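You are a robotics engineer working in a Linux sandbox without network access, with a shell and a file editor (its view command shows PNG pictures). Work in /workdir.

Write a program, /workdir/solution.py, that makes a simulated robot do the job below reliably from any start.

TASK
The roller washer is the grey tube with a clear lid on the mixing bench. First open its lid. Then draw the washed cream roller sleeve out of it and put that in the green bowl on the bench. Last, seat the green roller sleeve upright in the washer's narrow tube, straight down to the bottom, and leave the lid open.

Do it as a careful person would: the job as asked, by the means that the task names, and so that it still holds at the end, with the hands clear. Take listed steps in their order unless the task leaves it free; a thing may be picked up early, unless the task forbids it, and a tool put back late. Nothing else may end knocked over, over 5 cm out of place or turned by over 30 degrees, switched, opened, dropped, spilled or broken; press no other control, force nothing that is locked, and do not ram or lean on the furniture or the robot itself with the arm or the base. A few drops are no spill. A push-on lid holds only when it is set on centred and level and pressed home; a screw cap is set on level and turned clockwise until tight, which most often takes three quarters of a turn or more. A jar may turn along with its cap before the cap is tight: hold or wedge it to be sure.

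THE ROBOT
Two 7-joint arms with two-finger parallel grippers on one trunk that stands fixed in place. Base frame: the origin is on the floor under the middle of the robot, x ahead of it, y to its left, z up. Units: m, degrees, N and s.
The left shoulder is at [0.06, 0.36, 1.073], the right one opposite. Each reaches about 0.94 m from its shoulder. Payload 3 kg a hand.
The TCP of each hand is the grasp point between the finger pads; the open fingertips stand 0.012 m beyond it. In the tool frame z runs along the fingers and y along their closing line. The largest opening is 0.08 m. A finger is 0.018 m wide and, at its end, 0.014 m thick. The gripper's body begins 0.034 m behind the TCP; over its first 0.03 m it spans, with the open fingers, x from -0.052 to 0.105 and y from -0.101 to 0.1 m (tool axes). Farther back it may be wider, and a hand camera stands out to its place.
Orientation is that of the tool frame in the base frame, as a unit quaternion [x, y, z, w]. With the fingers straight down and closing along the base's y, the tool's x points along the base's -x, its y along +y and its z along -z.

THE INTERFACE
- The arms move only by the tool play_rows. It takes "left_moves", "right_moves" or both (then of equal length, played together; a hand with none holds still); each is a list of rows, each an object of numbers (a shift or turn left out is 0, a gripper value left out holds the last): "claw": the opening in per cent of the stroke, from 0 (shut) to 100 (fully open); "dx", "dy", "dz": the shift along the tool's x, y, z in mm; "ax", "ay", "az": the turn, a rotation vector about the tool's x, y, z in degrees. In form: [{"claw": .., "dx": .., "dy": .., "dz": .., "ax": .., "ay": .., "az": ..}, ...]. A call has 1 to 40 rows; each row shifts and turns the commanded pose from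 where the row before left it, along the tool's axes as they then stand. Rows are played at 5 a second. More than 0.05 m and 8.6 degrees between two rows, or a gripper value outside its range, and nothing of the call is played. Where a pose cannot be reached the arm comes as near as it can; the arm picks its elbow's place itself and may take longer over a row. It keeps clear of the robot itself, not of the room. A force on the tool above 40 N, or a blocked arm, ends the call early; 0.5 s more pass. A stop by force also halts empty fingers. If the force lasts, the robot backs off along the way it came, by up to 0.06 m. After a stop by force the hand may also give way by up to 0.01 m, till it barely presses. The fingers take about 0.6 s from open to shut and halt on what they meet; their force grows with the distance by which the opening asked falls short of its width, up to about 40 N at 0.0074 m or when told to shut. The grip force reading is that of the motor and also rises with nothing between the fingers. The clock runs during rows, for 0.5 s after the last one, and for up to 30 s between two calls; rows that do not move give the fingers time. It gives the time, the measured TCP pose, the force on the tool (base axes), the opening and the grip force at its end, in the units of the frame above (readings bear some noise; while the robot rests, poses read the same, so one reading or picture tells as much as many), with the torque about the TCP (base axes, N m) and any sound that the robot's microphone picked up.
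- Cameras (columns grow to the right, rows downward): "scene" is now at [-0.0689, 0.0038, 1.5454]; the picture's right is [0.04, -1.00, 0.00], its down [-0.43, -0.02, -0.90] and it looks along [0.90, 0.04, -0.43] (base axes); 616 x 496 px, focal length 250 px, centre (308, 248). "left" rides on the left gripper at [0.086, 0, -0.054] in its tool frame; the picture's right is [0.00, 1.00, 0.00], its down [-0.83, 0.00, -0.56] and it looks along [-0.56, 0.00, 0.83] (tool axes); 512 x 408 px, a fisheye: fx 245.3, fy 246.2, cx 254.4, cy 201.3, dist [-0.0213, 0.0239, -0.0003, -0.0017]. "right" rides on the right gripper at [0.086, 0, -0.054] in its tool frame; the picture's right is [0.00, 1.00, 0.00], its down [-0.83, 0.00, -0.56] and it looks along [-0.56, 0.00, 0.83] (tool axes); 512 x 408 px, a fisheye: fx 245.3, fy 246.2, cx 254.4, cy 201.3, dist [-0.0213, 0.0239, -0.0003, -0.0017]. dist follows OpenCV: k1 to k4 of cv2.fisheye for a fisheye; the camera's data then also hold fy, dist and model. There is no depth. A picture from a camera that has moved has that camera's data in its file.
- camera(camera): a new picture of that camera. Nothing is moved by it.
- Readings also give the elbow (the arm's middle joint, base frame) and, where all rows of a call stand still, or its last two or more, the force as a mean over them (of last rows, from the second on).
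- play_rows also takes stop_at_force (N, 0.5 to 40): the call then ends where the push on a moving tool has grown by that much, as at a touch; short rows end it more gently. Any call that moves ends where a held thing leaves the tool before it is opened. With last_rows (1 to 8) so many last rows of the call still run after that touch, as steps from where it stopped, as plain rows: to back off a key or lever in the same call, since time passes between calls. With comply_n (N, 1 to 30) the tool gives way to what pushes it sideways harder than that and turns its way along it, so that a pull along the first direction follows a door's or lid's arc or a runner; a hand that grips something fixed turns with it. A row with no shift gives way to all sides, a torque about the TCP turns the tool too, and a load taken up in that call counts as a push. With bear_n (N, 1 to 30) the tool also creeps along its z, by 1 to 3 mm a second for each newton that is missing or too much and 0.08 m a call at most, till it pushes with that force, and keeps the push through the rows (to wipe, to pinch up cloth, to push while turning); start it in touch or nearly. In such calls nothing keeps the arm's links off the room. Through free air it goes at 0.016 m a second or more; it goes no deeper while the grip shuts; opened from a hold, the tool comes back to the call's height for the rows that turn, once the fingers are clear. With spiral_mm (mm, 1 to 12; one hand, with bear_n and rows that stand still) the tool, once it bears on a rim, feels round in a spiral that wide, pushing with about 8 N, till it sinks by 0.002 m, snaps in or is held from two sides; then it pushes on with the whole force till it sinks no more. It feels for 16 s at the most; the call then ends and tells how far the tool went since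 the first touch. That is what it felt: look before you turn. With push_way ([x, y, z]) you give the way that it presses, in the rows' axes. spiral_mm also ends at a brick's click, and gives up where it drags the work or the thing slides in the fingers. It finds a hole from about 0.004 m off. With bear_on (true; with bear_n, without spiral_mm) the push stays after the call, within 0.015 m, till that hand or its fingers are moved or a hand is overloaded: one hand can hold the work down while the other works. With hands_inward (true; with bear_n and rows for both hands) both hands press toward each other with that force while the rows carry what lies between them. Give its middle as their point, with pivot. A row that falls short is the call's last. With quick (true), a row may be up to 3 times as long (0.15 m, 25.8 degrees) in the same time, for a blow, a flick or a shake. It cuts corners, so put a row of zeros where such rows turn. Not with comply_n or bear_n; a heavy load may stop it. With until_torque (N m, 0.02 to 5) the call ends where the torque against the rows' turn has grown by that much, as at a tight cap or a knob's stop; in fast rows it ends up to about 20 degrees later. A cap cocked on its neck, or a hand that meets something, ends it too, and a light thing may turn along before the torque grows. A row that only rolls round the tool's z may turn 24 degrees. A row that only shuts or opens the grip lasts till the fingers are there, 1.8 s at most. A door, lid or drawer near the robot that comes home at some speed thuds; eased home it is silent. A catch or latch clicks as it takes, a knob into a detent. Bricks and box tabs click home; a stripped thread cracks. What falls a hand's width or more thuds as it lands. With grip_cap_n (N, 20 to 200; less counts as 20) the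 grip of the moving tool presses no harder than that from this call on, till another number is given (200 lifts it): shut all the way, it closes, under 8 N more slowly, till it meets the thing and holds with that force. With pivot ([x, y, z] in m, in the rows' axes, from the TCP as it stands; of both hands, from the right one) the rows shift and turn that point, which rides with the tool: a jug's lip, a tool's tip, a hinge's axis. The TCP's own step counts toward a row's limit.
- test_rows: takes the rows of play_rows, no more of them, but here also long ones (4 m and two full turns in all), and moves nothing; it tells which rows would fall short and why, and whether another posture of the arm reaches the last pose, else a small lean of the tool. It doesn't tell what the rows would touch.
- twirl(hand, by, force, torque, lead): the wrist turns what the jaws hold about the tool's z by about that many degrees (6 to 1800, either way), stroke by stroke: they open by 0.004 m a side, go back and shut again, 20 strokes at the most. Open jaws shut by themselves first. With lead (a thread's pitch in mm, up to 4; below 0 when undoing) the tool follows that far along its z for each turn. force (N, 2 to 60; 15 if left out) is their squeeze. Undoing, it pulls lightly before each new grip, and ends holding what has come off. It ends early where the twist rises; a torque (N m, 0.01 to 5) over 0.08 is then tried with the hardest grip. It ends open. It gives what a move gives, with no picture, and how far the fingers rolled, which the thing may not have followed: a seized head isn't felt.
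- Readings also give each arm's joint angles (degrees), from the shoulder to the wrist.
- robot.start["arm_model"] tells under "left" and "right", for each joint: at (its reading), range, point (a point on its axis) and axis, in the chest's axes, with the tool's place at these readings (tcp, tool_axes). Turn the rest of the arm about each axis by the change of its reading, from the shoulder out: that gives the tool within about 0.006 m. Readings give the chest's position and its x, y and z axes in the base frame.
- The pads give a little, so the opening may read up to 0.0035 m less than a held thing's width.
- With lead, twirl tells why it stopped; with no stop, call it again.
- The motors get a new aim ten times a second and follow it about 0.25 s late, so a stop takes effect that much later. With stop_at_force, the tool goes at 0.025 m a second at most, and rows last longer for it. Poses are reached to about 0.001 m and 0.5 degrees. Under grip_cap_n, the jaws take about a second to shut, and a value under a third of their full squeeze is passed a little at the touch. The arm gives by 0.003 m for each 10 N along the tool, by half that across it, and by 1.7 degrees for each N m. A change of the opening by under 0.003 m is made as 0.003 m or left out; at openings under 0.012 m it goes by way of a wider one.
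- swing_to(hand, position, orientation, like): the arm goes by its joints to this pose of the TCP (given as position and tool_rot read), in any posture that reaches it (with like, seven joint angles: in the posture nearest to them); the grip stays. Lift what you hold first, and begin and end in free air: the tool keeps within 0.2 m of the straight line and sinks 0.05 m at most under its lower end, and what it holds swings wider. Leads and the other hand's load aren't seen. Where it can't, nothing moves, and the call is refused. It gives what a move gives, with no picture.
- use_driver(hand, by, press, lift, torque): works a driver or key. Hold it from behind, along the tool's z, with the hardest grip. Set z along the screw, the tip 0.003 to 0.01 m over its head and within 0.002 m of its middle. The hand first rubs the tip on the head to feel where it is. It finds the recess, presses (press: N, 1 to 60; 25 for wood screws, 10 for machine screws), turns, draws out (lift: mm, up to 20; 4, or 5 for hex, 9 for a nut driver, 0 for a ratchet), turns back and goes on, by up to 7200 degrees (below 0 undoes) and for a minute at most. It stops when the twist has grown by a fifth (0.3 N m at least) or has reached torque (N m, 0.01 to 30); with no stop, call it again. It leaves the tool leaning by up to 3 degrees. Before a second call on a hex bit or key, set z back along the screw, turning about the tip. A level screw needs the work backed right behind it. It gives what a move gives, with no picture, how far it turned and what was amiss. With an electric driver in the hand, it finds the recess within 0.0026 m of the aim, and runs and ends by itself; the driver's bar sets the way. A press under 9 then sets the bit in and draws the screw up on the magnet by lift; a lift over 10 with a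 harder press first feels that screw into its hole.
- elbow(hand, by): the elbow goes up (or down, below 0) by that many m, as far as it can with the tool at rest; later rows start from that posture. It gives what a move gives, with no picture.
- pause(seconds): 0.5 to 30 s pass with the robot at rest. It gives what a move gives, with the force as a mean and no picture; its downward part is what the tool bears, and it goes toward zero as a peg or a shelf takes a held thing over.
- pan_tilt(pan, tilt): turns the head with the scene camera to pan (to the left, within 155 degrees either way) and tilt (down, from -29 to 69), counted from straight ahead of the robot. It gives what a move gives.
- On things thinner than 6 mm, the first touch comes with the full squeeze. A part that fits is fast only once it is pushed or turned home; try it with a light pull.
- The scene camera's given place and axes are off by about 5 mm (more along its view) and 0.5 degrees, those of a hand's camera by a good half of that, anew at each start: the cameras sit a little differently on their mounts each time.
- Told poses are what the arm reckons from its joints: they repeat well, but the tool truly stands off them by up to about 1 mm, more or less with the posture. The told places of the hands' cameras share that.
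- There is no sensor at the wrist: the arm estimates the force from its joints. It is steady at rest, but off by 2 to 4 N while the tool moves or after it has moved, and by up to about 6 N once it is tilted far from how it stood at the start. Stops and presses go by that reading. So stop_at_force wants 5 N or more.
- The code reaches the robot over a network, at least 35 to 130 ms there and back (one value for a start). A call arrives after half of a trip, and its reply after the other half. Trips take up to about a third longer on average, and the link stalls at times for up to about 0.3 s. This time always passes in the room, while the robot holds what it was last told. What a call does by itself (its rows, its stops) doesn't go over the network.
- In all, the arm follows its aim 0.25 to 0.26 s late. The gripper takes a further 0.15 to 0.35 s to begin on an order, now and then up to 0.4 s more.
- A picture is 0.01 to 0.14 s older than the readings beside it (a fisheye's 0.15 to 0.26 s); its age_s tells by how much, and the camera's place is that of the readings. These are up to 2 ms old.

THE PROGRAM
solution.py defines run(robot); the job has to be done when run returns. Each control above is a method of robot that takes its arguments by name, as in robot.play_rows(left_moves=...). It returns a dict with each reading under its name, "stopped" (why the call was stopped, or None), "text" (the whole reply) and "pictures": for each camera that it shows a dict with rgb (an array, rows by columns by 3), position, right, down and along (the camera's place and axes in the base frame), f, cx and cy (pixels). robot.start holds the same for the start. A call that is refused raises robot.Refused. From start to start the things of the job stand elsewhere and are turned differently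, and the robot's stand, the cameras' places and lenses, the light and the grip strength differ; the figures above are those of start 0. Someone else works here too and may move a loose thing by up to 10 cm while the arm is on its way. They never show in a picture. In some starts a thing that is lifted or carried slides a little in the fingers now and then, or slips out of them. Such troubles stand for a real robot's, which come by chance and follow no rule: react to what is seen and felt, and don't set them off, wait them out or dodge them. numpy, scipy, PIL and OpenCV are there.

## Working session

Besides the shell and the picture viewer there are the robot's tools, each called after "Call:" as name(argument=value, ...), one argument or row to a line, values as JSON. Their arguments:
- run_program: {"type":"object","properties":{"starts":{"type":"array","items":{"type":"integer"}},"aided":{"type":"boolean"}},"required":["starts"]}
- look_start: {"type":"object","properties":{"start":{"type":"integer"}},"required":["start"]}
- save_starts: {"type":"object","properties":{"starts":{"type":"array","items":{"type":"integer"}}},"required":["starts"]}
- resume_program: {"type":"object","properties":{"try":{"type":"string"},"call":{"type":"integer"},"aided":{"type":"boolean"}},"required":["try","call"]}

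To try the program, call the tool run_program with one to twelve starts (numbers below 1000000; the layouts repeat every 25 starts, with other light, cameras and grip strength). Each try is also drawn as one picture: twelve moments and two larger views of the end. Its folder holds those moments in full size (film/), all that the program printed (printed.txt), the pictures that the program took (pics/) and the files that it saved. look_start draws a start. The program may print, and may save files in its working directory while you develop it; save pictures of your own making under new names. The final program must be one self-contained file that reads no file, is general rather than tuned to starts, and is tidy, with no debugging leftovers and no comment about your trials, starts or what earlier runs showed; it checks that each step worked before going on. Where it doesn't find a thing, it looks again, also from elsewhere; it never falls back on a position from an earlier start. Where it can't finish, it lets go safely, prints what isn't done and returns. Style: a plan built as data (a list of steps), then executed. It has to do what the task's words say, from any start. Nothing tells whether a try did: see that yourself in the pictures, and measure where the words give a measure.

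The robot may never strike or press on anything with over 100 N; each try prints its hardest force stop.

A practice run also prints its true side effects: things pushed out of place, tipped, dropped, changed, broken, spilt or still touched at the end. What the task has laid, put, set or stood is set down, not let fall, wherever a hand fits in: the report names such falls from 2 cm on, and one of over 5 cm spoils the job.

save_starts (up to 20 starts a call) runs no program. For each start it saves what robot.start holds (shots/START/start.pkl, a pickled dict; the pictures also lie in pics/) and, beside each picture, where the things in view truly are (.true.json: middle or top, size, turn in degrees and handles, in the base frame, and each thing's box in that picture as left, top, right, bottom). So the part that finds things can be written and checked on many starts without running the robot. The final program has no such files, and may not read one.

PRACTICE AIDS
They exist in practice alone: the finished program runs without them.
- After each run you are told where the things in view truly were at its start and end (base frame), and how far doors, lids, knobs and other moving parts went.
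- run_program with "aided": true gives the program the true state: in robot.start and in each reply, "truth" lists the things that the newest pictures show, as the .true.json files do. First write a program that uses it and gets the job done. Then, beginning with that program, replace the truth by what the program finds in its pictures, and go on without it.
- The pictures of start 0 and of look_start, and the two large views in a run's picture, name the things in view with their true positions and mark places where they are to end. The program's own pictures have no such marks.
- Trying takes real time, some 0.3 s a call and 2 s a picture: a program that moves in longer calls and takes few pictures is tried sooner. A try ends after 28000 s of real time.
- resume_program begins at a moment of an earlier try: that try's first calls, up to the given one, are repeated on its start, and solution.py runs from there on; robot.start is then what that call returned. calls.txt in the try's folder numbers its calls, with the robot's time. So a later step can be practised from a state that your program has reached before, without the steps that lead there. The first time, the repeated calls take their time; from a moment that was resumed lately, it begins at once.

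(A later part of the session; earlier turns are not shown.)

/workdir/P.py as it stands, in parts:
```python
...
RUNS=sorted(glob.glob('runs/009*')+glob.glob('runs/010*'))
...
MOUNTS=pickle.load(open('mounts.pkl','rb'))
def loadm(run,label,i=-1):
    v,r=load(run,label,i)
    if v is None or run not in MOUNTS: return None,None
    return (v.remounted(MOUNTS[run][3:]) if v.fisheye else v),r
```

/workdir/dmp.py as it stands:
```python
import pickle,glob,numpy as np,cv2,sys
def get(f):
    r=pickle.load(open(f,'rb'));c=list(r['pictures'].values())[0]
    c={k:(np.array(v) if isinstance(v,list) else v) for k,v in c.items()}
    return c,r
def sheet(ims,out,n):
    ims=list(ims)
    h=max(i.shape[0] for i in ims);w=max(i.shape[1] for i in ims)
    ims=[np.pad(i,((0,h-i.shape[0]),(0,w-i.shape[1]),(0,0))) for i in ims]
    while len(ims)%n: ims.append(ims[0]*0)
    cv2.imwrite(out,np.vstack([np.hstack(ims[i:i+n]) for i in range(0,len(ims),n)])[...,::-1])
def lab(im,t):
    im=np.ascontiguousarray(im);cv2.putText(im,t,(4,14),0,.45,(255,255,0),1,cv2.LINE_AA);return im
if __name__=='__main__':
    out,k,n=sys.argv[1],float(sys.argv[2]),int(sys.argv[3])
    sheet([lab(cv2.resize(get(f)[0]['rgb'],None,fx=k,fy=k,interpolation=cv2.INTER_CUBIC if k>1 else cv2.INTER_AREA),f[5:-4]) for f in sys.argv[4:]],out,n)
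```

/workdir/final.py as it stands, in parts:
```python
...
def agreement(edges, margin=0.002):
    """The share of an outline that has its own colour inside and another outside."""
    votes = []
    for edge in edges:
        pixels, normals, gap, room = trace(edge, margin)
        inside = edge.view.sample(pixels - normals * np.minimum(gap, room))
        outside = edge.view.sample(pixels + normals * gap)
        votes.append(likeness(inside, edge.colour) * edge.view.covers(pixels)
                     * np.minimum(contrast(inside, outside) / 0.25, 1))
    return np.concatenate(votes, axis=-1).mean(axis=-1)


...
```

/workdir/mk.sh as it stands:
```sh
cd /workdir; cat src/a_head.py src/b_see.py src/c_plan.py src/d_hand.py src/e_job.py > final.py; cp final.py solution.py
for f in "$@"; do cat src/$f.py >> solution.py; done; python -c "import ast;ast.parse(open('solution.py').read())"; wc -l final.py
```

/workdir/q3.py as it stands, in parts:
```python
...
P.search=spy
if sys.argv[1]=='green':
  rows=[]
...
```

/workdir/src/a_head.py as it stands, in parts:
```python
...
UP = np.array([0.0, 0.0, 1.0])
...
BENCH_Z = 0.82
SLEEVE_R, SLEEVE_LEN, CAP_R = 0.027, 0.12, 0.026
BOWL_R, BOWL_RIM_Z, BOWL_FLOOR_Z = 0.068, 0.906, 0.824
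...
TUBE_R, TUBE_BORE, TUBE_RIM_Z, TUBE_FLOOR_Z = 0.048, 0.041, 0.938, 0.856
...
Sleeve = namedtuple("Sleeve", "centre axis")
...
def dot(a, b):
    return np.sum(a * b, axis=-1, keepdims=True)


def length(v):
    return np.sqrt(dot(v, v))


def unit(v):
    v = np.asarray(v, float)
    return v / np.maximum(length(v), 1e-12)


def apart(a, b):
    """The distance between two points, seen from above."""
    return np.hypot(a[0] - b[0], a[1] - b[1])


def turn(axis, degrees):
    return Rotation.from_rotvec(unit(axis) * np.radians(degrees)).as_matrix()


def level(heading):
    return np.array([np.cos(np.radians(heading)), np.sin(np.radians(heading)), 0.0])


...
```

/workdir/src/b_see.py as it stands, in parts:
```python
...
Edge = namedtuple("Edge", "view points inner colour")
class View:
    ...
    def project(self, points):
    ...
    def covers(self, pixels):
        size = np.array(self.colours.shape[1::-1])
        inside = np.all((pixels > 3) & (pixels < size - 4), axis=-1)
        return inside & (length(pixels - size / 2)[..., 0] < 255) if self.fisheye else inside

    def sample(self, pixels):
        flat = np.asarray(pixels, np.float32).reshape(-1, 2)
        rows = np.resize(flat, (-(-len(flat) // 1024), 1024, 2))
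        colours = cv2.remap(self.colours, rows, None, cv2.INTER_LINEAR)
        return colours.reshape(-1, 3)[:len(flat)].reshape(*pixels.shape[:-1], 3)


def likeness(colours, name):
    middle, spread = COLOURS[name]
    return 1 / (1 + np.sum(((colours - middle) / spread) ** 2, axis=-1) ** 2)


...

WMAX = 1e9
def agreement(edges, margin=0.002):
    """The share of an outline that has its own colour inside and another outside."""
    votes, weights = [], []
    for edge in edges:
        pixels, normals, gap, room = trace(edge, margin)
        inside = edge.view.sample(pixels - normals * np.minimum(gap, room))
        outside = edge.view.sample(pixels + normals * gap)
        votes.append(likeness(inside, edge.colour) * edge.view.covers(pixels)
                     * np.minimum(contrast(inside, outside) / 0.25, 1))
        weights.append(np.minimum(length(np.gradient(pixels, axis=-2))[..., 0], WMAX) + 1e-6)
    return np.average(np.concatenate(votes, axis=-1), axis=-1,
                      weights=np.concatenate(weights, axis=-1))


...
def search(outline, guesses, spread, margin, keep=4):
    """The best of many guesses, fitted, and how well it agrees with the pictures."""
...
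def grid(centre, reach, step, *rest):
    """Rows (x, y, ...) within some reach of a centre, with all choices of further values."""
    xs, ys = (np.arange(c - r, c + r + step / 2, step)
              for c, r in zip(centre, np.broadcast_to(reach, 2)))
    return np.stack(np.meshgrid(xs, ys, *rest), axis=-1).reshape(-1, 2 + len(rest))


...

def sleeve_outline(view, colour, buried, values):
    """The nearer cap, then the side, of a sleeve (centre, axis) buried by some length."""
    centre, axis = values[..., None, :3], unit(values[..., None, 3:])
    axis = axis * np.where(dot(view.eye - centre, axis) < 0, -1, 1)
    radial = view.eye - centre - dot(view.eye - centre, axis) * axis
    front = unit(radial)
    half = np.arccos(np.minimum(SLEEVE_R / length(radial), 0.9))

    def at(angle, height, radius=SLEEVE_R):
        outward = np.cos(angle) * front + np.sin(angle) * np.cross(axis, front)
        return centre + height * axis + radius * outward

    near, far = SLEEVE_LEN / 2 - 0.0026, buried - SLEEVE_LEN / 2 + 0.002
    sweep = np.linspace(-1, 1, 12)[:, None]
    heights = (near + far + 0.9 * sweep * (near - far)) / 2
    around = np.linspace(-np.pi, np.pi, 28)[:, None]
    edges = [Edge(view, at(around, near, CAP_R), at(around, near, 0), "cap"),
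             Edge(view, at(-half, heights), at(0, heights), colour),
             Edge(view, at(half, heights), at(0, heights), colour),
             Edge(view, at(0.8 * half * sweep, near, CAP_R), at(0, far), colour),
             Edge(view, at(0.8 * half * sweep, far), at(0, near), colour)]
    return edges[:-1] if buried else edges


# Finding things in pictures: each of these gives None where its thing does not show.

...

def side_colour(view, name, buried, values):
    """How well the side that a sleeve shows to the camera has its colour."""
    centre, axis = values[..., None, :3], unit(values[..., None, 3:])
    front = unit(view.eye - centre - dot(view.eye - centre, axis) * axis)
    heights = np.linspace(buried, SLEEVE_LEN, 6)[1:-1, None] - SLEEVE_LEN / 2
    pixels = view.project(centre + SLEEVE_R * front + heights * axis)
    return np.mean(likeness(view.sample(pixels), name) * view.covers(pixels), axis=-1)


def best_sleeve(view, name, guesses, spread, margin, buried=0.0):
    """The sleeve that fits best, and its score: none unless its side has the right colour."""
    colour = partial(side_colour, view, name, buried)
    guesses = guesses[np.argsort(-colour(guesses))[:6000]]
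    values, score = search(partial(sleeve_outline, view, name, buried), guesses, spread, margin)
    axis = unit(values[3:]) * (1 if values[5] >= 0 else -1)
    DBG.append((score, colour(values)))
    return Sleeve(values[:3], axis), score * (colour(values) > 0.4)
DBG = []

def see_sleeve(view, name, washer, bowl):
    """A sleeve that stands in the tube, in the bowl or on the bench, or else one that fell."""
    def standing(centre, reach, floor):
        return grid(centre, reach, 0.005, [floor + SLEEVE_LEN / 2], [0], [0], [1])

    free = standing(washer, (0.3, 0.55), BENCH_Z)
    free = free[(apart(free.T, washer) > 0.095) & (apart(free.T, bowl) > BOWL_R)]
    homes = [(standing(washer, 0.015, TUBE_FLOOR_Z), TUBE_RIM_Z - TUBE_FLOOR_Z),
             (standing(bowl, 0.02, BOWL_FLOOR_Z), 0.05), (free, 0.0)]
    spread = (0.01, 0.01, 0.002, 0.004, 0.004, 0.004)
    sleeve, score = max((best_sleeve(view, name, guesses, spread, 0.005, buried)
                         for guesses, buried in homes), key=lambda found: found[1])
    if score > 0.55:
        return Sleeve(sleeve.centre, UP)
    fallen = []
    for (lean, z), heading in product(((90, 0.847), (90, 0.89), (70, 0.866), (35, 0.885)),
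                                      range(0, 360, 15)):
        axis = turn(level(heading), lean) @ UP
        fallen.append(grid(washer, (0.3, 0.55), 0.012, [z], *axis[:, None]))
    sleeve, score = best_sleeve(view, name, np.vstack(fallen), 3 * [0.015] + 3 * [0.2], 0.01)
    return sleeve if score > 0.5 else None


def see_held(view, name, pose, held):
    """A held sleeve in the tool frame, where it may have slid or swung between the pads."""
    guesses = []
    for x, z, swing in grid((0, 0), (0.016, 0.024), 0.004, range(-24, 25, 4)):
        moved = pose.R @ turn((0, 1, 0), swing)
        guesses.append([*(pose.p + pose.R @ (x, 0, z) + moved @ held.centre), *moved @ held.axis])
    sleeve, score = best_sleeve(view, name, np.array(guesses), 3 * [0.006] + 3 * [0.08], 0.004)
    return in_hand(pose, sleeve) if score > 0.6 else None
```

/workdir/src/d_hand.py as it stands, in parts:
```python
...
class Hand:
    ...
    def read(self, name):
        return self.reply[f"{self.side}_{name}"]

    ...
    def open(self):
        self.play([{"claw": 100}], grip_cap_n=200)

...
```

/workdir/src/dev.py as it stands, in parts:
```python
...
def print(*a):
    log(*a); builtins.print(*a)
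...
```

View /workdir/v/q2.png

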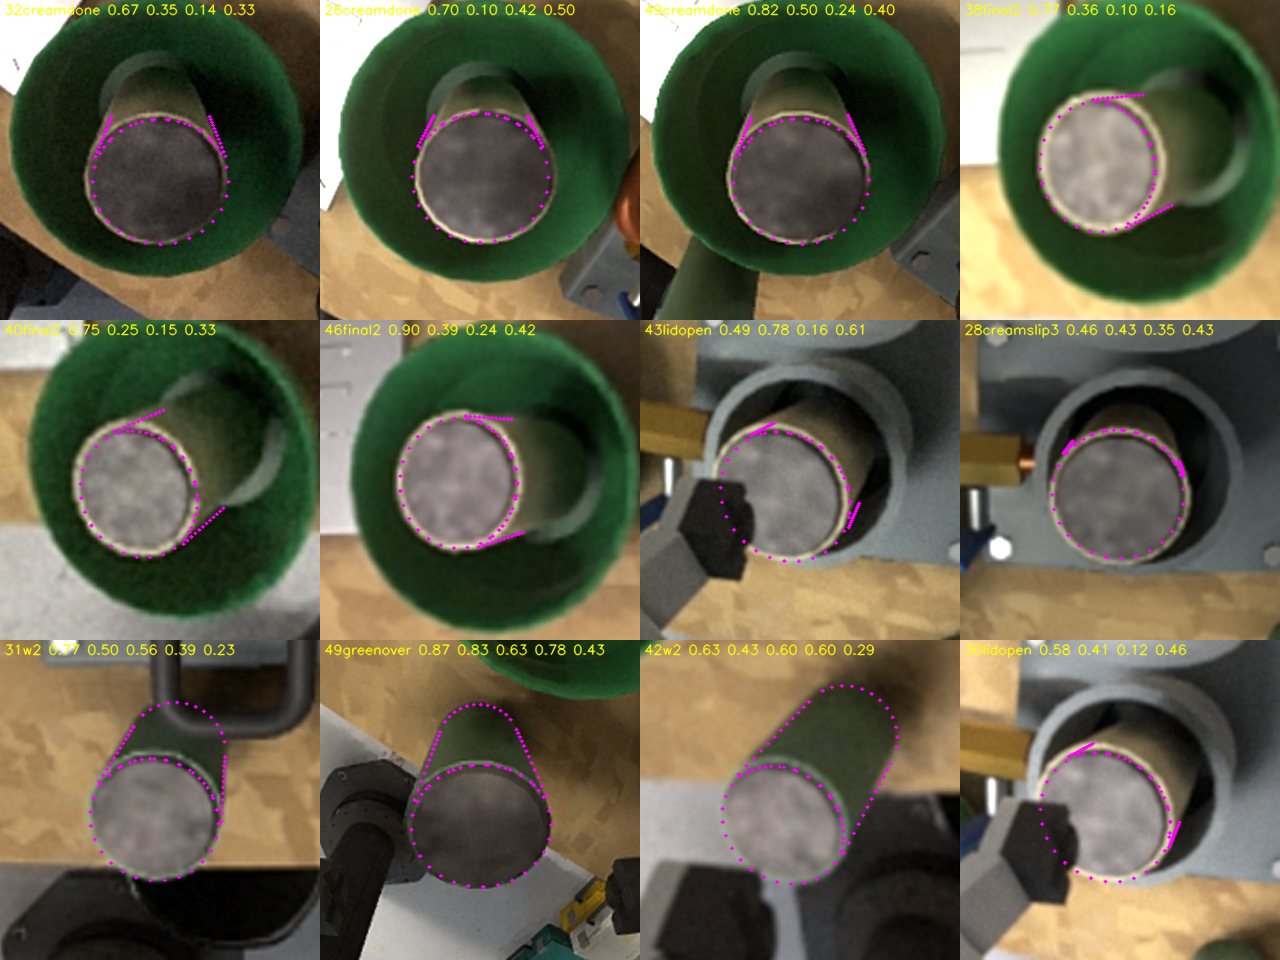

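```bash
cd /workdir && python - <<'E'
s=open('src/b_see.py').read()
s=s.replace('''    votes, weights = [], []
''','''    votes = []
''').replace('''        weights.append(np.minimum(length(np.gradient(pixels, axis=-2))[..., 0], WMAX) + 1e-6)
    return np.average(np.concatenate(votes, axis=-1), axis=-1,
                      weights=np.concatenate(weights, axis=-1))
''','''    return np.concatenate(votes, axis=-1).mean(axis=-1)
''').replace('WMAX = 1e9\n','')
a=s.index('def side_colour');b=s.index('def see_sleeve')
s=s[:a]+'''def side_colour(view, name, buried, values):
    """How well a sleeve's side has its colour, away from the floor that tints it."""
    centre, axis = values[..., None, :3], unit(values[..., None, 3:])
    front = unit(view.eye - centre - dot(view.eye - centre, axis) * axis)
    depths = np.linspace(0.003, (SLEEVE_LEN - buried) / 2, 4)[:, None]
    pixels = view.project(centre + SLEEVE_R * front + (SLEEVE_LEN / 2 - depths) * axis)
    return np.mean(likeness(view.sample(pixels), name) * view.covers(pixels), axis=-1)


def best_sleeve(view, name, guesses, spread, margin, buried=0.0):
    """The sleeve that fits best, and its score: none unless its side has the right colour."""
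    outline = partial(sleeve_outline, view, name, buried)
    colour = partial(side_colour, view, name, buried)
    values, _ = search(outline, guesses[np.argsort(-colour(guesses))[:6000]], spread, margin)
    edges = outline(values)
    sizes = [length(np.diff(view.project(edge.points), axis=0)).sum() for edge in edges]
    score = np.average([agreement([edge]) for edge in edges], weights=sizes)
    axis = unit(values[3:]) * (1 if values[5] >= 0 else -1)
    DBG.append((score, colour(values)))
    return Sleeve(values[:3], axis), score * (colour(values) > 0.4)
DBG = []

'''+s[b:]
s=s.replace("BOWL_FLOOR_Z), 0.05), (free","BOWL_FLOOR_Z), 0.1), (free")
open('src/b_see.py','w').write(s)
E
sed -i "s/^if sys.argv\[1\]=='green':/if 0:/" q3.py
export OMP_NUM_THREADS=1 OPENBLAS_NUM_THREADS=1; (python q3.py green > /tmp/g.txt &  python q3.py cream > /tmp/c.txt; wait); cat /tmp/g.txt /tmp/c.txt
```

```text
green scene 21 min [-10.7 -11.8  -0.6  73.7  66.9   0. ] max [12.4 16.8  0.9 88.6 81.5  0. ] 1.5s []
green w1 21 min [-2.3 -2.4 -0.7 58.9 40.7  0. ] max [ 2.1  2.3  0.6 83.7 94.5  0. ] 1.6s []
green w2 20 min [-1.  -2.7 -0.4 58.8 47.7  0. ] max [ 3.1  2.5  0.8 84.4 89.9  0. ] 1.7s [('42', 'none', '13/3 5/0 54/77 39/56')]
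green greenhigh 21 min [-1.4 -2.5  0.1 74.7 62.   0. ] max [ 2.7  2.3  1.8 86.3 93.   8.9] 2.4s []
green greenover 21 min [-0.4 -1.9 -1.  77.8 61.6  0. ] max [ 2.9  2.   1.9 91.4 98.8  7.7] 1.5s []
green greendone 20 min [-0.5 -1.6 -0.2 64.6 88.4  0. ] max [ 3.8  2.6  1.4 80.2 98.5  0. ] 2.3s [('38', 'none', '52/95 22/2 25/3 58/16')]
green final2 17 min [-6.7 -2.3  0.3 34.1 53.1  0. ] max [ 2.8  5.7  1.6 80.7 92.3 70.1] 2.7s [('30', 'WRONG', '36/44 53/3 21/3 64/44'), ('42', 'WRONG', '40/80 35/4 21/2 60/44'), ('44', 'WRONG', '43/66 18/0 23/2 64/43'), ('48', 'WRONG', '41/60 15/0 21/3 64/44')]
green creamdone 11 min [-1.3 -5.4 -0.3 56.6 40.2  0. ] max [ 2.6  1.9  0.8 81.4 93.5 55. ] 4.0s [('25', 'none', '13/5 74/7 15/3 48/1'), ('26', 'none', '27/4 68/8 14/1 53/2'), ('32', 'none', '18/3 68/7 49/81 46/96'), ('36', 'none', '14/5 62/5 15/3 68/0'), ('38', 'none', '0/3 66/7 40/64 28/68'), ('39', 'none', '17/4 68/5 25/10 39/89'), ('31', 'none', '0/0 64/4 23/1 49/1'), ('42', 'none', '24/4 67/7 48/86 30/80'), ('43', 'none', '23/5 68/4 20/2 61/23'), ('45', 'none', '15/5 67/8 19/2 53/5')]
cream lidopen 12 min [-0.7 -1.8  0.1 55.3 81.3  0. ] max [ 4.   1.1  1.9 75.2 99.6 27. ] 3.6s [('26', 'none', '49/99 14/0 28/40 43/11'), ('27', 'none', '54/97 13/0 30/29 53/2'), ('32', 'none', '52/96 5/0 27/8 24/44'), ('34', 'none', '53/99 6/0 27/9 43/44'), ('36', 'none', '43/93 7/0 26/32 27/70'), ('39', 'none', '51/99 4/0 28/14 23/19'), ('40', 'none', '48/99 12/0 28/9 20/19'), ('42', 'none', '54/95 5/0 27/9 23/56'), ('45', 'none', '54/98 4/0 27/9 41/65')]
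cream creamhigh 21 min [-0.5 -2.1  0.1 56.2 82.8  0. ] max [ 3.1  2.4  2.5 79.1 98.9 33.5] 2.7s []
cream creamover 20 min [-0.  -2.6 -0.3 72.6 91.5  0. ] max [ 3.2  2.6  2.4 85.  99.7 31.4] 2.8s [('48', 'none', '54/79 20/0 19/30 25/69')]
cream creamdone 17 min [-0.5 -2.  -0.  69.4 46.5  0. ] max [ 3.4  3.3  3.2 80.4 87.  33.6] 2.4s [('25', 'none', '13/0 70/24 25/42 41/34'), ('30', 'none', '6/0 74/38 9/95 27/78'), ('34', 'none', '15/0 55/13 21/42 34/55'), ('37', 'none', '20/0 59/12 23/16 36/57')]
cream final2 16 min [-2.3 -3.7  0.5 57.2 41.4 28.6] max [ 3.4  1.9  0.8 75.2 75.6 31.3] 2.8s [('30', 'none', '64/0 52/46 30/34 37/51'), ('38', 'none', '63/0 56/18 32/28 39/27'), ('40', 'none', '66/1 60/33 30/41 38/25'), ('42', 'none', '62/1 26/2 28/40 26/40'), ('43', 'none', '63/1 50/77 29/35 34/49')]
cream finalscene 20 min [-16.5  -7.6   0.1  66.9  62.4   0. ] max [13.4 14.5  1.1 81.5 91.7 37.5] 2.1s [('38', 'none', '54/1 61/33 39/41 43/24')]
cream creamslip2 3 min [-0.  -2.3 -0.  73.9 96.4  0. ] max [ 2.4  0.6  2.3 87.8 99.8 26.5] 0.4s []
cream creamslip3 1 min [ 3.2 -2.6  1.8 55.9 81.6  0. ] max [ 3.2 -2.6  1.8 55.9 81.6  0. ] 0.7s [('28', 'none', '51/66 15/0 29/7 30/91'), ('37', 'none', '50/65 3/0 29/14 25/86')]
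cream greenover 2 min [-1.1  0.1  2.5 64.3 78.7  0. ] max [-1.1  1.8  3.  76.7 82.7  0. ] 4.0s [('25', 'none', '0/0 0/0 46/2 35/31'), ('26', 'none', '2/0 0/0 51/1 47/78'), ('27', 'none', '2/0 0/0 46/1 36/30'), ('28', 'none', '0/0 0/0 57/2 39/14'), ('30', 'none', '0/0 0/0 55/2 29/72'), ('32', 'none', '3/0 0/0 50/2 30/23'), ('34', 'WRONG', '3/0 33/39 50/1 54/69'), ('36', 'none', '0/0 0/0 20/31 50/34'), ('37', 'none', '0/0 3/1 55/1 39/84'), ('38', 'none', '8/0 0/0 57/1 53/39'), ('39', 'none', '0/0 0/0 51/2 30/7'), ('31', 'none', '6/0 0/0 54/0 32/52'), ('40', 'none', '2/0 0/0 51/2 29/23'), ('42', 'none', '0/0 19/40 50/2 15/60'), ('43', 'none', '0/0 0/0 50/2 33/13'), ('44', 'none', '0/0 78/23 53/1 43/63'), ('45', 'none', '2/0 0/0 50/1 42/5'), ('46', 'none', '1/0 38/34 54/0 47/33'), ('48', 'none', '0/0 80/21 52/1 51/1')]
```

```bash
cd /workdir && python - <<'E'
s=open('src/b_see.py').read()
a=s.index('    values, _ = search(outline, guesses[np');b=s.index('    axis = unit(values[3:]) * (1 if')
s=s[:a]+'''    values, score = search(outline, guesses[np.argsort(-colour(guesses))[:6000]], spread, margin)
'''+s[b:]
a=s.index('def sleeve_outline');b=s.index('# Finding things in pictures')
s=s[:a]+'''def sleeve_outline(view, colour, whole, values):
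    """The nearer cap of a sleeve (centre, axis), and its side if it shows as a whole."""
    centre, axis = values[..., None, :3], unit(values[..., None, 3:])
    axis = axis * np.where(dot(view.eye - centre, axis) < 0, -1, 1)
    radial = view.eye - centre - dot(view.eye - centre, axis) * axis
    front = unit(radial)
    half = np.arccos(np.minimum(SLEEVE_R / length(radial), 0.9))

    def at(angle, height, radius=SLEEVE_R):
        outward = np.cos(angle) * front + np.sin(angle) * np.cross(axis, front)
        return centre + height * axis + radius * outward

    near, far = SLEEVE_LEN / 2 - RECESS, 0.002 - SLEEVE_LEN / 2
    sweep, around = np.linspace(-1, 1, 12)[:, None], np.linspace(-np.pi, np.pi, 28)[:, None]
    heights = 0.9 * near * sweep
    edges = [Edge(view, at(around, near, CAP_R), at(around, near, 0), "cap"),
             Edge(view, at(0.8 * half * sweep, near, CAP_R), at(0, far), colour),
             Edge(view, at(-half, heights), at(0, heights), colour),
             Edge(view, at(half, heights), at(0, heights), colour),
             Edge(view, at(0.8 * half * sweep, far), at(0, near), colour)]
    return edges if whole else edges[:NB]
RECESS = 0.0026; NB = 2

'''+s[b:]
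s=s.replace("partial(sleeve_outline, view, name, buried)","partial(sleeve_outline, view, name, not buried)")
open('src/b_see.py','w').write(s)
E
cat > q4.py <<'E'
import P,sys
from P import *
cases=[]
for name,label in [('cream',l) for l in ('lidopen','creamhigh','creamover','creamdone','final2','finalscene','creamslip3')]+[('green',l) for l in('greendone','final2','w1','w2','greenover')]:
    c=[]
    for run in RUNS:
        v,r=loadm(run,label)
        if v is None or run[-2:]=='29': continue
        c.append((v,np.array(r['T'][name]['centre']),MOUNTS[run][:3],np.array(r['T']['plaster bowl']['centre'][:2])))
    cases.append((name,label,c))
def standing(centre, reach, floor): return grid(centre, reach, 0.005, [floor + SLEEVE_LEN / 2], [0], [0], [1])
for rec,cr,nb in eval(sys.argv[1]):
  P.RECESS,P.CAP_R,P.NB=rec,cr,nb;print('==',rec,cr,nb)
  for name,label,c in cases:
    rows=[]
    for v,C,W,B in c:
        g,b=(standing(W,.015,TUBE_FLOOR_Z),.082) if apart(C,W)<.05 else (standing(B,.02,BOWL_FLOOR_Z),.1) if apart(C,B)<.05 else (standing(C+.002,.02,BENCH_Z),0)
        DBG.clear();s,_=best_sleeve(v,name,g,(0.01, 0.01, 0.002, 0.004, 0.004, 0.004),.005,b)
        rows.append([*(s.centre-C)*1000,100*DBG[0][0],100*DBG[0][1]])
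    a=np.array(rows);print('%5s %10s'%(name,label),'err',np.abs(a[:,:3]).max(0),'mean z %.1f'%a[:,2].mean(),'score',np.percentile(a[:,3],(0,15,50)).round(),'col',np.percentile(a[:,4],(0,15,50)).round())
E
export OMP_NUM_THREADS=1 OPENBLAS_NUM_THREADS=1; (python q4.py "[(.0026,.026,2),(.0026,.026,1),(.001,.025,2)]" > /tmp/g.txt &  python q4.py "[(.001,.025,1),(.001,.0255,2),(0,.0245,2)]" > /tmp/c.txt; wait); cat /tmp/g.txt /tmp/c.txt
```

```text
== 0.0026 0.026 2
cream    lidopen err [2.4 3.  0.9] mean z -0.4 score [67. 71. 77.] col [79. 81. 84.]
cream  creamhigh err [2.2 2.6 1.7] mean z -0.1 score [74. 78. 82.] col [81. 84. 92.]
cream  creamover err [2.6 2.5 2.2] mean z -0.4 score [67. 84. 88.] col [79. 89. 95.]
cream  creamdone err [2.7 2.6 2.2] mean z 1.1 score [64. 78. 82.] col [20. 45. 64.]
cream     final2 err [4.2 2.9 0.6] mean z 0.4 score [56. 61. 68.] col [15. 33. 39.]
cream finalscene err [17.4 14.1  1.1] mean z 0.2 score [66. 77. 82.] col [32. 56. 67.]
cream creamslip3 err [1.5 2.4 0.7] mean z 0.2 score [63. 63. 65.] col [74. 77. 83.]
green  greendone err [2.8 2.2 1.4] mean z -0.5 score [80. 84. 86.] col [85. 86. 91.]
green     final2 err [3.  2.7 0.7] mean z 0.5 score [80. 83. 86.] col [57. 67. 77.]
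green         w1 err [2.4 2.5 0.6] mean z 0.1 score [55. 59. 69.] col [41. 67. 89.]
green         w2 err [3.  2.6 0.7] mean z 0.0 score [54. 59. 67.] col [49. 73. 82.]
green  greenover err [2.9 2.  1.9] mean z 0.4 score [77. 79. 83.] col [62. 93. 97.]
== 0.0026 0.026 1
cream    lidopen err [2.3 3.2 1. ] mean z -0.4 score [64. 69. 74.] col [78. 80. 83.]
cream  creamhigh err [2.  2.5 1.9] mean z -0.1 score [73. 76. 84.] col [80. 82. 90.]
cream  creamover err [2.7 2.4 2.2] mean z -0.5 score [67. 82. 87.] col [79. 86. 92.]
cream  creamdone err [2.3 2.4 1.7] mean z 1.0 score [77. 84. 91.] col [20. 43. 60.]
cream     final2 err [4.3 3.9 0.5] mean z 0.3 score [70. 71. 76.] col [14. 28. 34.]
cream finalscene err [17.1 13.1  0.2] mean z 0.1 score [83. 90. 95.] col [31. 56. 71.]
cream creamslip3 err [1.6 1.5 0.8] mean z 0.2 score [64. 64. 66.] col [43. 54. 79.]
green  greendone err [2.7 2.4 1.5] mean z -0.6 score [81. 84. 86.] col [81. 86. 91.]
green     final2 err [3.3 3.1 0.6] mean z 0.4 score [84. 89. 90.] col [56. 60. 70.]
green         w1 err [2.4 2.5 0.6] mean z 0.1 score [55. 59. 69.] col [41. 67. 89.]
green         w2 err [3.  2.6 0.7] mean z 0.0 score [54. 59. 67.] col [49. 73. 82.]
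green  greenover err [2.9 2.  1.9] mean z 0.4 score [77. 79. 83.] col [62. 93. 97.]
== 0.001 0.025 2
cream    lidopen err [4.1 3.2 1.1] mean z 0.7 score [72. 75. 78.] col [95. 97. 99.]
cream  creamhigh err [3.8 3.  2.6] mean z 1.4 score [75. 77. 82.] col [89. 95. 98.]
cream  creamover err [4.3 3.4 2.8] mean z 1.5 score [67. 84. 88.] col [79. 96. 98.]
cream  creamdone err [4.2 3.2 2.1] mean z 1.3 score [68. 79. 89.] col [16. 30. 57.]
cream     final2 err [4.9 2.6 0.5] mean z 0.4 score [59. 63. 69.] col [30. 36. 53.]
cream finalscene err [15.8 13.5  0.9] mean z 0.4 score [67. 78. 84.] col [59. 71. 82.]
cream creamslip3 err [1.7 3.1 1. ] mean z 0.6 score [64. 64. 66.] col [83. 84. 85.]
green  greendone err [4.3 2.7 1.9] mean z 0.9 score [85. 86. 89.] col [89. 90. 94.]
green     final2 err [2.5 3.2 0.6] mean z 0.5 score [82. 85. 89.] col [63. 76. 88.]
green         w1 err [2.4 2.8 0.8] mean z 0.1 score [56. 58. 65.] col [56. 69. 92.]
green         w2 err [4.  3.2 0.8] mean z 0.2 score [51. 56. 66.] col [49. 79. 88.]
green  greenover err [4.1 2.3 2.2] mean z 0.9 score [74. 76. 81.] col [48. 95. 98.]
== 0.001 0.025 1
cream    lidopen err [3.8 3.  1.1] mean z 0.6 score [71. 74. 76.] col [94. 96. 99.]
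cream  creamhigh err [3.5 2.9 2.2] mean z 1.1 score [72. 75. 82.] col [84. 95. 98.]
cream  creamover err [4.1 3.3 2. ] mean z 1.2 score [60. 82. 90.] col [79. 96. 98.]
cream  creamdone err [3.4 3.3 2.1] mean z 1.5 score [82. 87. 96.] col [16. 41. 59.]
cream     final2 err [4.4 3.4 0.5] mean z 0.3 score [72. 74. 77.] col [17. 30. 38.]
cream finalscene err [16.2 13.2  0.7] mean z 0.2 score [83. 92. 97.] col [56. 67. 80.]
cream creamslip3 err [0.9 1.8 0.9] mean z 0.5 score [72. 73. 74.] col [49. 59. 83.]
green  greendone err [4.  2.7 1.5] mean z 0.8 score [82. 89. 91.] col [89. 91. 94.]
green     final2 err [3.5 3.2 0.6] mean z 0.5 score [80. 87. 90.] col [56. 59. 77.]
green         w1 err [2.4 2.8 0.8] mean z 0.1 score [56. 58. 65.] col [56. 69. 92.]
green         w2 err [4.  3.2 0.8] mean z 0.2 score [51. 56. 66.] col [49. 79. 88.]
green  greenover err [4.1 2.3 2.2] mean z 0.9 score [74. 76. 81.] col [48. 95. 98.]
== 0.001 0.0255 2
cream    lidopen err [3.4 2.7 1.1] mean z -0.1 score [69. 73. 77.] col [90. 94. 95.]
cream  creamhigh err [3.1 2.8 1.9] mean z 0.2 score [73. 77. 82.] col [92. 96. 98.]
cream  creamover err [3.6 3.  1.6] mean z 0.1 score [68. 83. 88.] col [79. 96. 99.]
cream  creamdone err [3.7 3.  2.2] mean z 1.5 score [66. 80. 86.] col [17. 43. 64.]
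cream     final2 err [4.7 3.  0.6] mean z 0.4 score [57. 60. 66.] col [17. 37. 49.]
cream finalscene err [15.9 13.2  0.9] mean z 0.2 score [66. 78. 83.] col [58. 67. 80.]
cream creamslip3 err [1.3 2.6 1. ] mean z 0.2 score [65. 66. 68.] col [82. 83. 85.]
green  greendone err [3.7 2.6 0.9] mean z -0.0 score [83. 85. 87.] col [91. 91. 94.]
green     final2 err [2.5 3.  0.7] mean z 0.6 score [81. 85. 88.] col [61. 74. 85.]
green         w1 err [2.4 2.5 0.7] mean z 0.0 score [57. 58. 66.] col [47. 68. 91.]
green         w2 err [3.7 2.9 0.7] mean z 0.0 score [51. 56. 66.] col [49. 79. 86.]
green  greenover err [3.5 2.1 1.5] mean z 0.1 score [75. 77. 82.] col [53. 95. 97.]
== 0 0.0245 2
cream    lidopen err [4.8 3.8 1.4] mean z 1.1 score [73. 75. 78.] col [92. 97. 99.]
cream  creamhigh err [4.6 3.4 2.7] mean z 1.9 score [76. 78. 81.] col [80. 90. 95.]
cream  creamover err [5.5 3.9 3.5] mean z 2.3 score [68. 84. 89.] col [79. 92. 96.]
cream  creamdone err [5.  3.6 2.1] mean z 1.5 score [68. 74. 86.] col [11. 19. 33.]
cream     final2 err [5.2 6.3 0.5] mean z 0.4 score [57. 63. 66.] col [32. 45. 64.]
cream finalscene err [18.3 13.1  0.9] mean z 0.4 score [63. 80. 84.] col [48. 80. 88.]
cream creamslip3 err [2.2 2.4 1.1] mean z 1.0 score [63. 64. 66.] col [76. 78. 83.]
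green  greendone err [5.1 3.  1.8] mean z 1.3 score [85. 87. 90.] col [83. 85. 91.]
green     final2 err [2.9 3.4 0.6] mean z 0.5 score [79. 81. 87.] col [64. 78. 89.]
green         w1 err [2.5 3.4 0.9] mean z 0.2 score [54. 56. 66.] col [56. 72. 93.]
green         w2 err [4.5 3.7 0.6] mean z 0.2 score [50. 56. 63.] col [48. 82. 88.]
green  greenover err [4.8 2.7 1.6] mean z 0.9 score [68. 72. 77.] col [43. 94. 98.]
```

```bash
cd /workdir && python - <<'E'
s=open('src/b_see.py').read()
s=s.replace("SLEEVE_LEN / 2 - RECESS","SLEEVE_LEN / 2 - 0.0026").replace("edges[:NB]\nRECESS = 0.0026; NB = 2\n","edges[:2]\n\n")
a=s.index('def side_colour');b=s.index('def see_held')
s=s[:a]+'''def side_colour(view, name, whole, values):
    """How well a sleeve's side has its colour, away from the floor that tints it."""
    centre, axis = values[..., None, :3], unit(values[..., None, 3:])
    front = unit(view.eye - centre - dot(view.eye - centre, axis) * axis)
    depths = np.linspace(0.003, 0.06 if whole else 0.012, 4)[:, None]
    pixels = view.project(centre + SLEEVE_R * front + (SLEEVE_LEN / 2 - depths) * axis)
    return np.mean(likeness(view.sample(pixels), name) * view.covers(pixels), axis=-1)


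def best_sleeve(view, name, guesses, spread, margin, whole=True):
    """The sleeve that fits best, and its score: none unless its side has the right colour."""
    colour = partial(side_colour, view, name, whole)
    values, score = search(partial(sleeve_outline, view, name, whole),
                           guesses[np.argsort(-colour(guesses))[:6000]], spread, margin)
    axis = unit(values[3:]) * (1 if values[5] >= 0 else -1)
    return Sleeve(values[:3], axis), score * (colour(values) > (0.35 if whole else 0.15))


def see_sleeve(view, name, washer, bowl):
    """A sleeve that stands in the tube, in the bowl or on the bench, or else one that fell."""
    def standing(centre, reach, floor):
        return grid(centre, reach, 0.005, [floor + SLEEVE_LEN / 2], [0], [0], [1])

    free = standing(washer, (0.3, 0.55), BENCH_Z)
    free = free[(apart(free.T, washer) > 0.095) & (apart(free.T, bowl) > BOWL_R)]
    for guesses, whole in ((standing(washer, 0.015, TUBE_FLOOR_Z), False),
                           (standing(bowl, 0.02, BOWL_FLOOR_Z), False), (free, True)):
        sleeve, score = best_sleeve(view, name, guesses, (0.01, 0.01, 0.002, 0.004, 0.004, 0.004),
                                    0.005, whole)
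        if score > 0.55:
            return Sleeve(sleeve.centre, UP)
    fallen = []
    for (lean, z), heading in product(((90, 0.847), (90, 0.89), (70, 0.866), (35, 0.885)),
                                      range(0, 360, 15)):
        axis = turn(level(heading), lean) @ UP
        fallen.append(grid(washer, (0.3, 0.55), 0.012, [z], *axis[:, None]))
    sleeve, score = best_sleeve(view, name, np.vstack(fallen), 3 * [0.015] + 3 * [0.2], 0.01)
    return sleeve if score > 0.6 else None


'''+s[b:]
open('src/b_see.py','w').write(s)
E
sh mk.sh dev
```

```text
1045 final.py
```

Call:
run_program(
  starts=[0,41],
  aided=true,
)

```text
start 0: the program crashed; ended at 58 s after 39 calls; force stops 0; side effects: none; picture: runs/011_start0/film.png
truly, at the start (base frame, m): roller washer lid middle [0.773, -0.21, 0.977], turned to -0.0 degrees (shut 0.0, open 120.0); used roller sleeve middle [0.78, -0.21, 0.916], turned 90.0 degrees; plaster bowl middle [0.802, -0.002, 0.863], turned -97.0 degrees; used roller sleeve middle [0.635, -0.332, 0.88], turned 53.0 degrees; water doser stopcock middle [0.882, 0.03, 1.171], turned to -0.0 degrees (shut 0.0, open 90.0); roller washer water valve middle [0.743, -0.125, 0.917], turned to -0.0 degrees (shut 0.0, open 90.0)
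truly, at the end (base frame, m): roller washer lid middle [0.896, -0.21, 0.975], turned to 116.4 degrees (shut 0.0, open 120.0); used roller sleeve middle [0.78, -0.21, 0.916], turned 90.0 degrees; plaster bowl middle [0.802, -0.002, 0.863], turned -97.0 degrees; used roller sleeve middle [0.635, -0.332, 0.88], turned 53.0 degrees; roller washer flow wheel middle [0.729, -0.21, 0.89], turned to 0.0 degrees (shut 0.0, open 360.0); roller washer water valve middle [0.743, -0.125, 0.917], turned to -0.0 degrees (shut 0.0, open 90.0); water doser stopcock middle [0.882, 0.03, 1.171], turned to -0.0 degrees (shut 0.0, open 90.0); water doser amount dial middle [0.832, 0.265, 1.205], turned to 0.0 degrees (shut 0.0, open 180.0)
truly, parts that move: roller washer lid turns from 0 (shut) to 120 (open) degrees: -0 at the start, -0 to 116.4 on the way, 116.4 at the end; water doser stopcock turns from 0 (shut) to 90 (open) degrees: -0 at the start, -0 to -0 on the way, -0 at the end; roller washer water valve turns from 0 (shut) to 90 (open) degrees: -0 at the start, -0 to -0 on the way, -0 at the end; water doser amount dial turns from 0 (shut) to 180 (open) degrees: 0 at the start, 0 to 0 on the way, 0 at the end; roller washer flow wheel turns from 0 (shut) to 360 (open) degrees: 0 at the start, 0 to 0 on the way, 0 at the end
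Traceback (most recent call last):
  File "solution.py", line 1103, in run
    _run(Spy(robot))
    ~~~~^^^^^^^^^^^^
  File "solution.py", line 1040, in run
    if not carry_out(step, job):
           ~~~~~~~~~^^^^^^^^^^^
  File "solution.py", line 1028, in carry_out
    if step.act(job):
       ~~~~~~~~^^^^^
  File "solution.py", line 918, in transfer
    self.take(name)
    ~~~~~~~~~^^^^^^
  File "solution.py", line 935, in take
    grip = self.planner.plan_grip(name)
  File "solution.py", line 1089, in f
    r = inner(*a, **k)
  File "solution.py", line 666, in plan_grip
    return cheapest(self.grips(sleeve), cost)[1][0]
           ~~~~~~~~^^^^^^^^^^^^^^^^^^^^^^^^^^
  File "solution.py", line 522, in cheapest
    return min(((cost(option), option) for option in options), key=lambda pair: pair[0])
  File "solution.py", line 522, in <genexpr>
    return min(((cost(option), option) for option in options), key=lambda pair: pair[0])
                 ~~~~^^^^^^^^
  File "solution.py", line 662, in cost
    later[slant] = self.plan_descent(name, held)[0]
                   ~~~~~~~~~~~~~~~~~^^^^^^^^^^^^
  File "solution.py", line 1089, in f
    r = inner(*a, **k)
  File "solution.py", line 631, in plan_descent
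    for heading, askew in self.headings(floor, all_round=abs(held.axis[0]) > 0.65):
                          ~~~~~~~~~~~~~^^^^^^^^^^^^^^^^^^^^^^^^^^^^^^^^^^^^^^^^^^^
  File "solution.py", line 608, in headings
    offs = [0, -10, 8, -20, 16, -32] + all_round * [*range(-45, -170, -15), 30, 45, 60]
                                       ~~~~~~~~~~^~~~~~~~~~~~~~~~~~~~~~~~~~~~~~~~~~~~~~
TypeError: can't multiply sequence by non-int of type 'numpy.bool'

start 41: the program crashed; ended at 64 s after 38 calls; force stops 0; side effects: none; picture: runs/011_start41/film.png
truly, at the start (base frame, m): roller washer lid middle [0.824, -0.01, 0.977], turned to -0.0 degrees (shut 0.0, open 120.0); used roller sleeve middle [0.842, -0.005, 0.916], turned 109.0 degrees; plaster bowl middle [0.721, 0.15, 0.863], turned -84.0 degrees; used roller sleeve middle [0.66, 0.012, 0.88], turned -64.0 degrees; water doser start button middle [0.886, 0.295, 1.22], slid to -0.0 (shut 0.0, open 0.004)
truly, at the end (base frame, m): roller washer lid middle [0.947, -0.01, 0.974], turned to 117.5 degrees (shut 0.0, open 120.0); used roller sleeve middle [0.842, -0.005, 0.916], turned 109.0 degrees; plaster bowl middle [0.721, 0.15, 0.863], turned -84.0 degrees; used roller sleeve middle [0.66, 0.012, 0.88], turned -64.0 degrees; roller washer water valve middle [0.793, 0.075, 0.917], turned to -0.0 degrees (shut 0.0, open 90.0); water doser stopcock middle [0.932, 0.23, 1.171], turned to -0.0 degrees (shut 0.0, open 90.0); water doser start button middle [0.886, 0.295, 1.22], slid to -0.0 (shut 0.0, open 0.004)
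truly, parts that move: roller washer lid turns from 0 (shut) to 120 (open) degrees: -0 at the start, -0 to 117.5 on the way, 117.5 at the end; water doser start button slides from 0 (shut) to 4 (open) mm: -0 at the start, -0 to -0 on the way, -0 at the end; roller washer water valve turns from 0 (shut) to 90 (open) degrees: -0 at the start, -0 to -0 on the way, -0 at the end; water doser stopcock turns from 0 (shut) to 90 (open) degrees: -0 at the start, -0 to -0 on the way, -0 at the end; roller washer flow wheel turns from 0 (shut) to 360 (open) degrees: 0 at the start, 0 to 0 on the way, 0 at the end
Traceback (most recent call last):
  File "solution.py", line 1103, in run
    _run(Spy(robot))
    ~~~~^^^^^^^^^^^^
  File "solution.py", line 1040, in run
    if not carry_out(step, job):
           ~~~~~~~~~^^^^^^^^^^^
  File "solution.py", line 1028, in carry_out
    if step.act(job):
       ~~~~~~~~^^^^^
  File "solution.py", line 918, in transfer
    self.take(name)
    ~~~~~~~~~^^^^^^
  File "solution.py", line 935, in take
    grip = self.planner.plan_grip(name)
  File "solution.py", line 1089, in f
    r = inner(*a, **k)
  File "solution.py", line 666, in plan_grip
    return cheapest(self.grips(sleeve), cost)[1][0]
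           ~~~~~~~~^^^^^^^^^^^^^^^^^^^^^^^^^^
  File "solution.py", line 522, in cheapest
    return min(((cost(option), option) for option in options), key=lambda pair: pair[0])
  File "solution.py", line 522, in <genexpr>
    return min(((cost(option), option) for option in options), key=lambda pair: pair[0])
                 ~~~~^^^^^^^^
  File "solution.py", line 662, in cost
    later[slant] = self.plan_descent(name, held)[0]
                   ~~~~~~~~~~~~~~~~~^^^^^^^^^^^^
  File "solution.py", line 1089, in f
    r = inner(*a, **k)
  File "solution.py", line 631, in plan_descent
    for heading, askew in self.headings(floor, all_round=abs(held.axis[0]) > 0.65):
                          ~~~~~~~~~~~~~^^^^^^^^^^^^^^^^^^^^^^^^^^^^^^^^^^^^^^^^^^^
  File "solution.py", line 608, in headings
    offs = [0, -10, 8, -20, 16, -32] + all_round * [*range(-45, -170, -15), 30, 45, 60]
                                       ~~~~~~~~~~^~~~~~~~~~~~~~~~~~~~~~~~~~~~~~~~~~~~~~
TypeError: can't multiply sequence by non-int of type 'numpy.bool'
```

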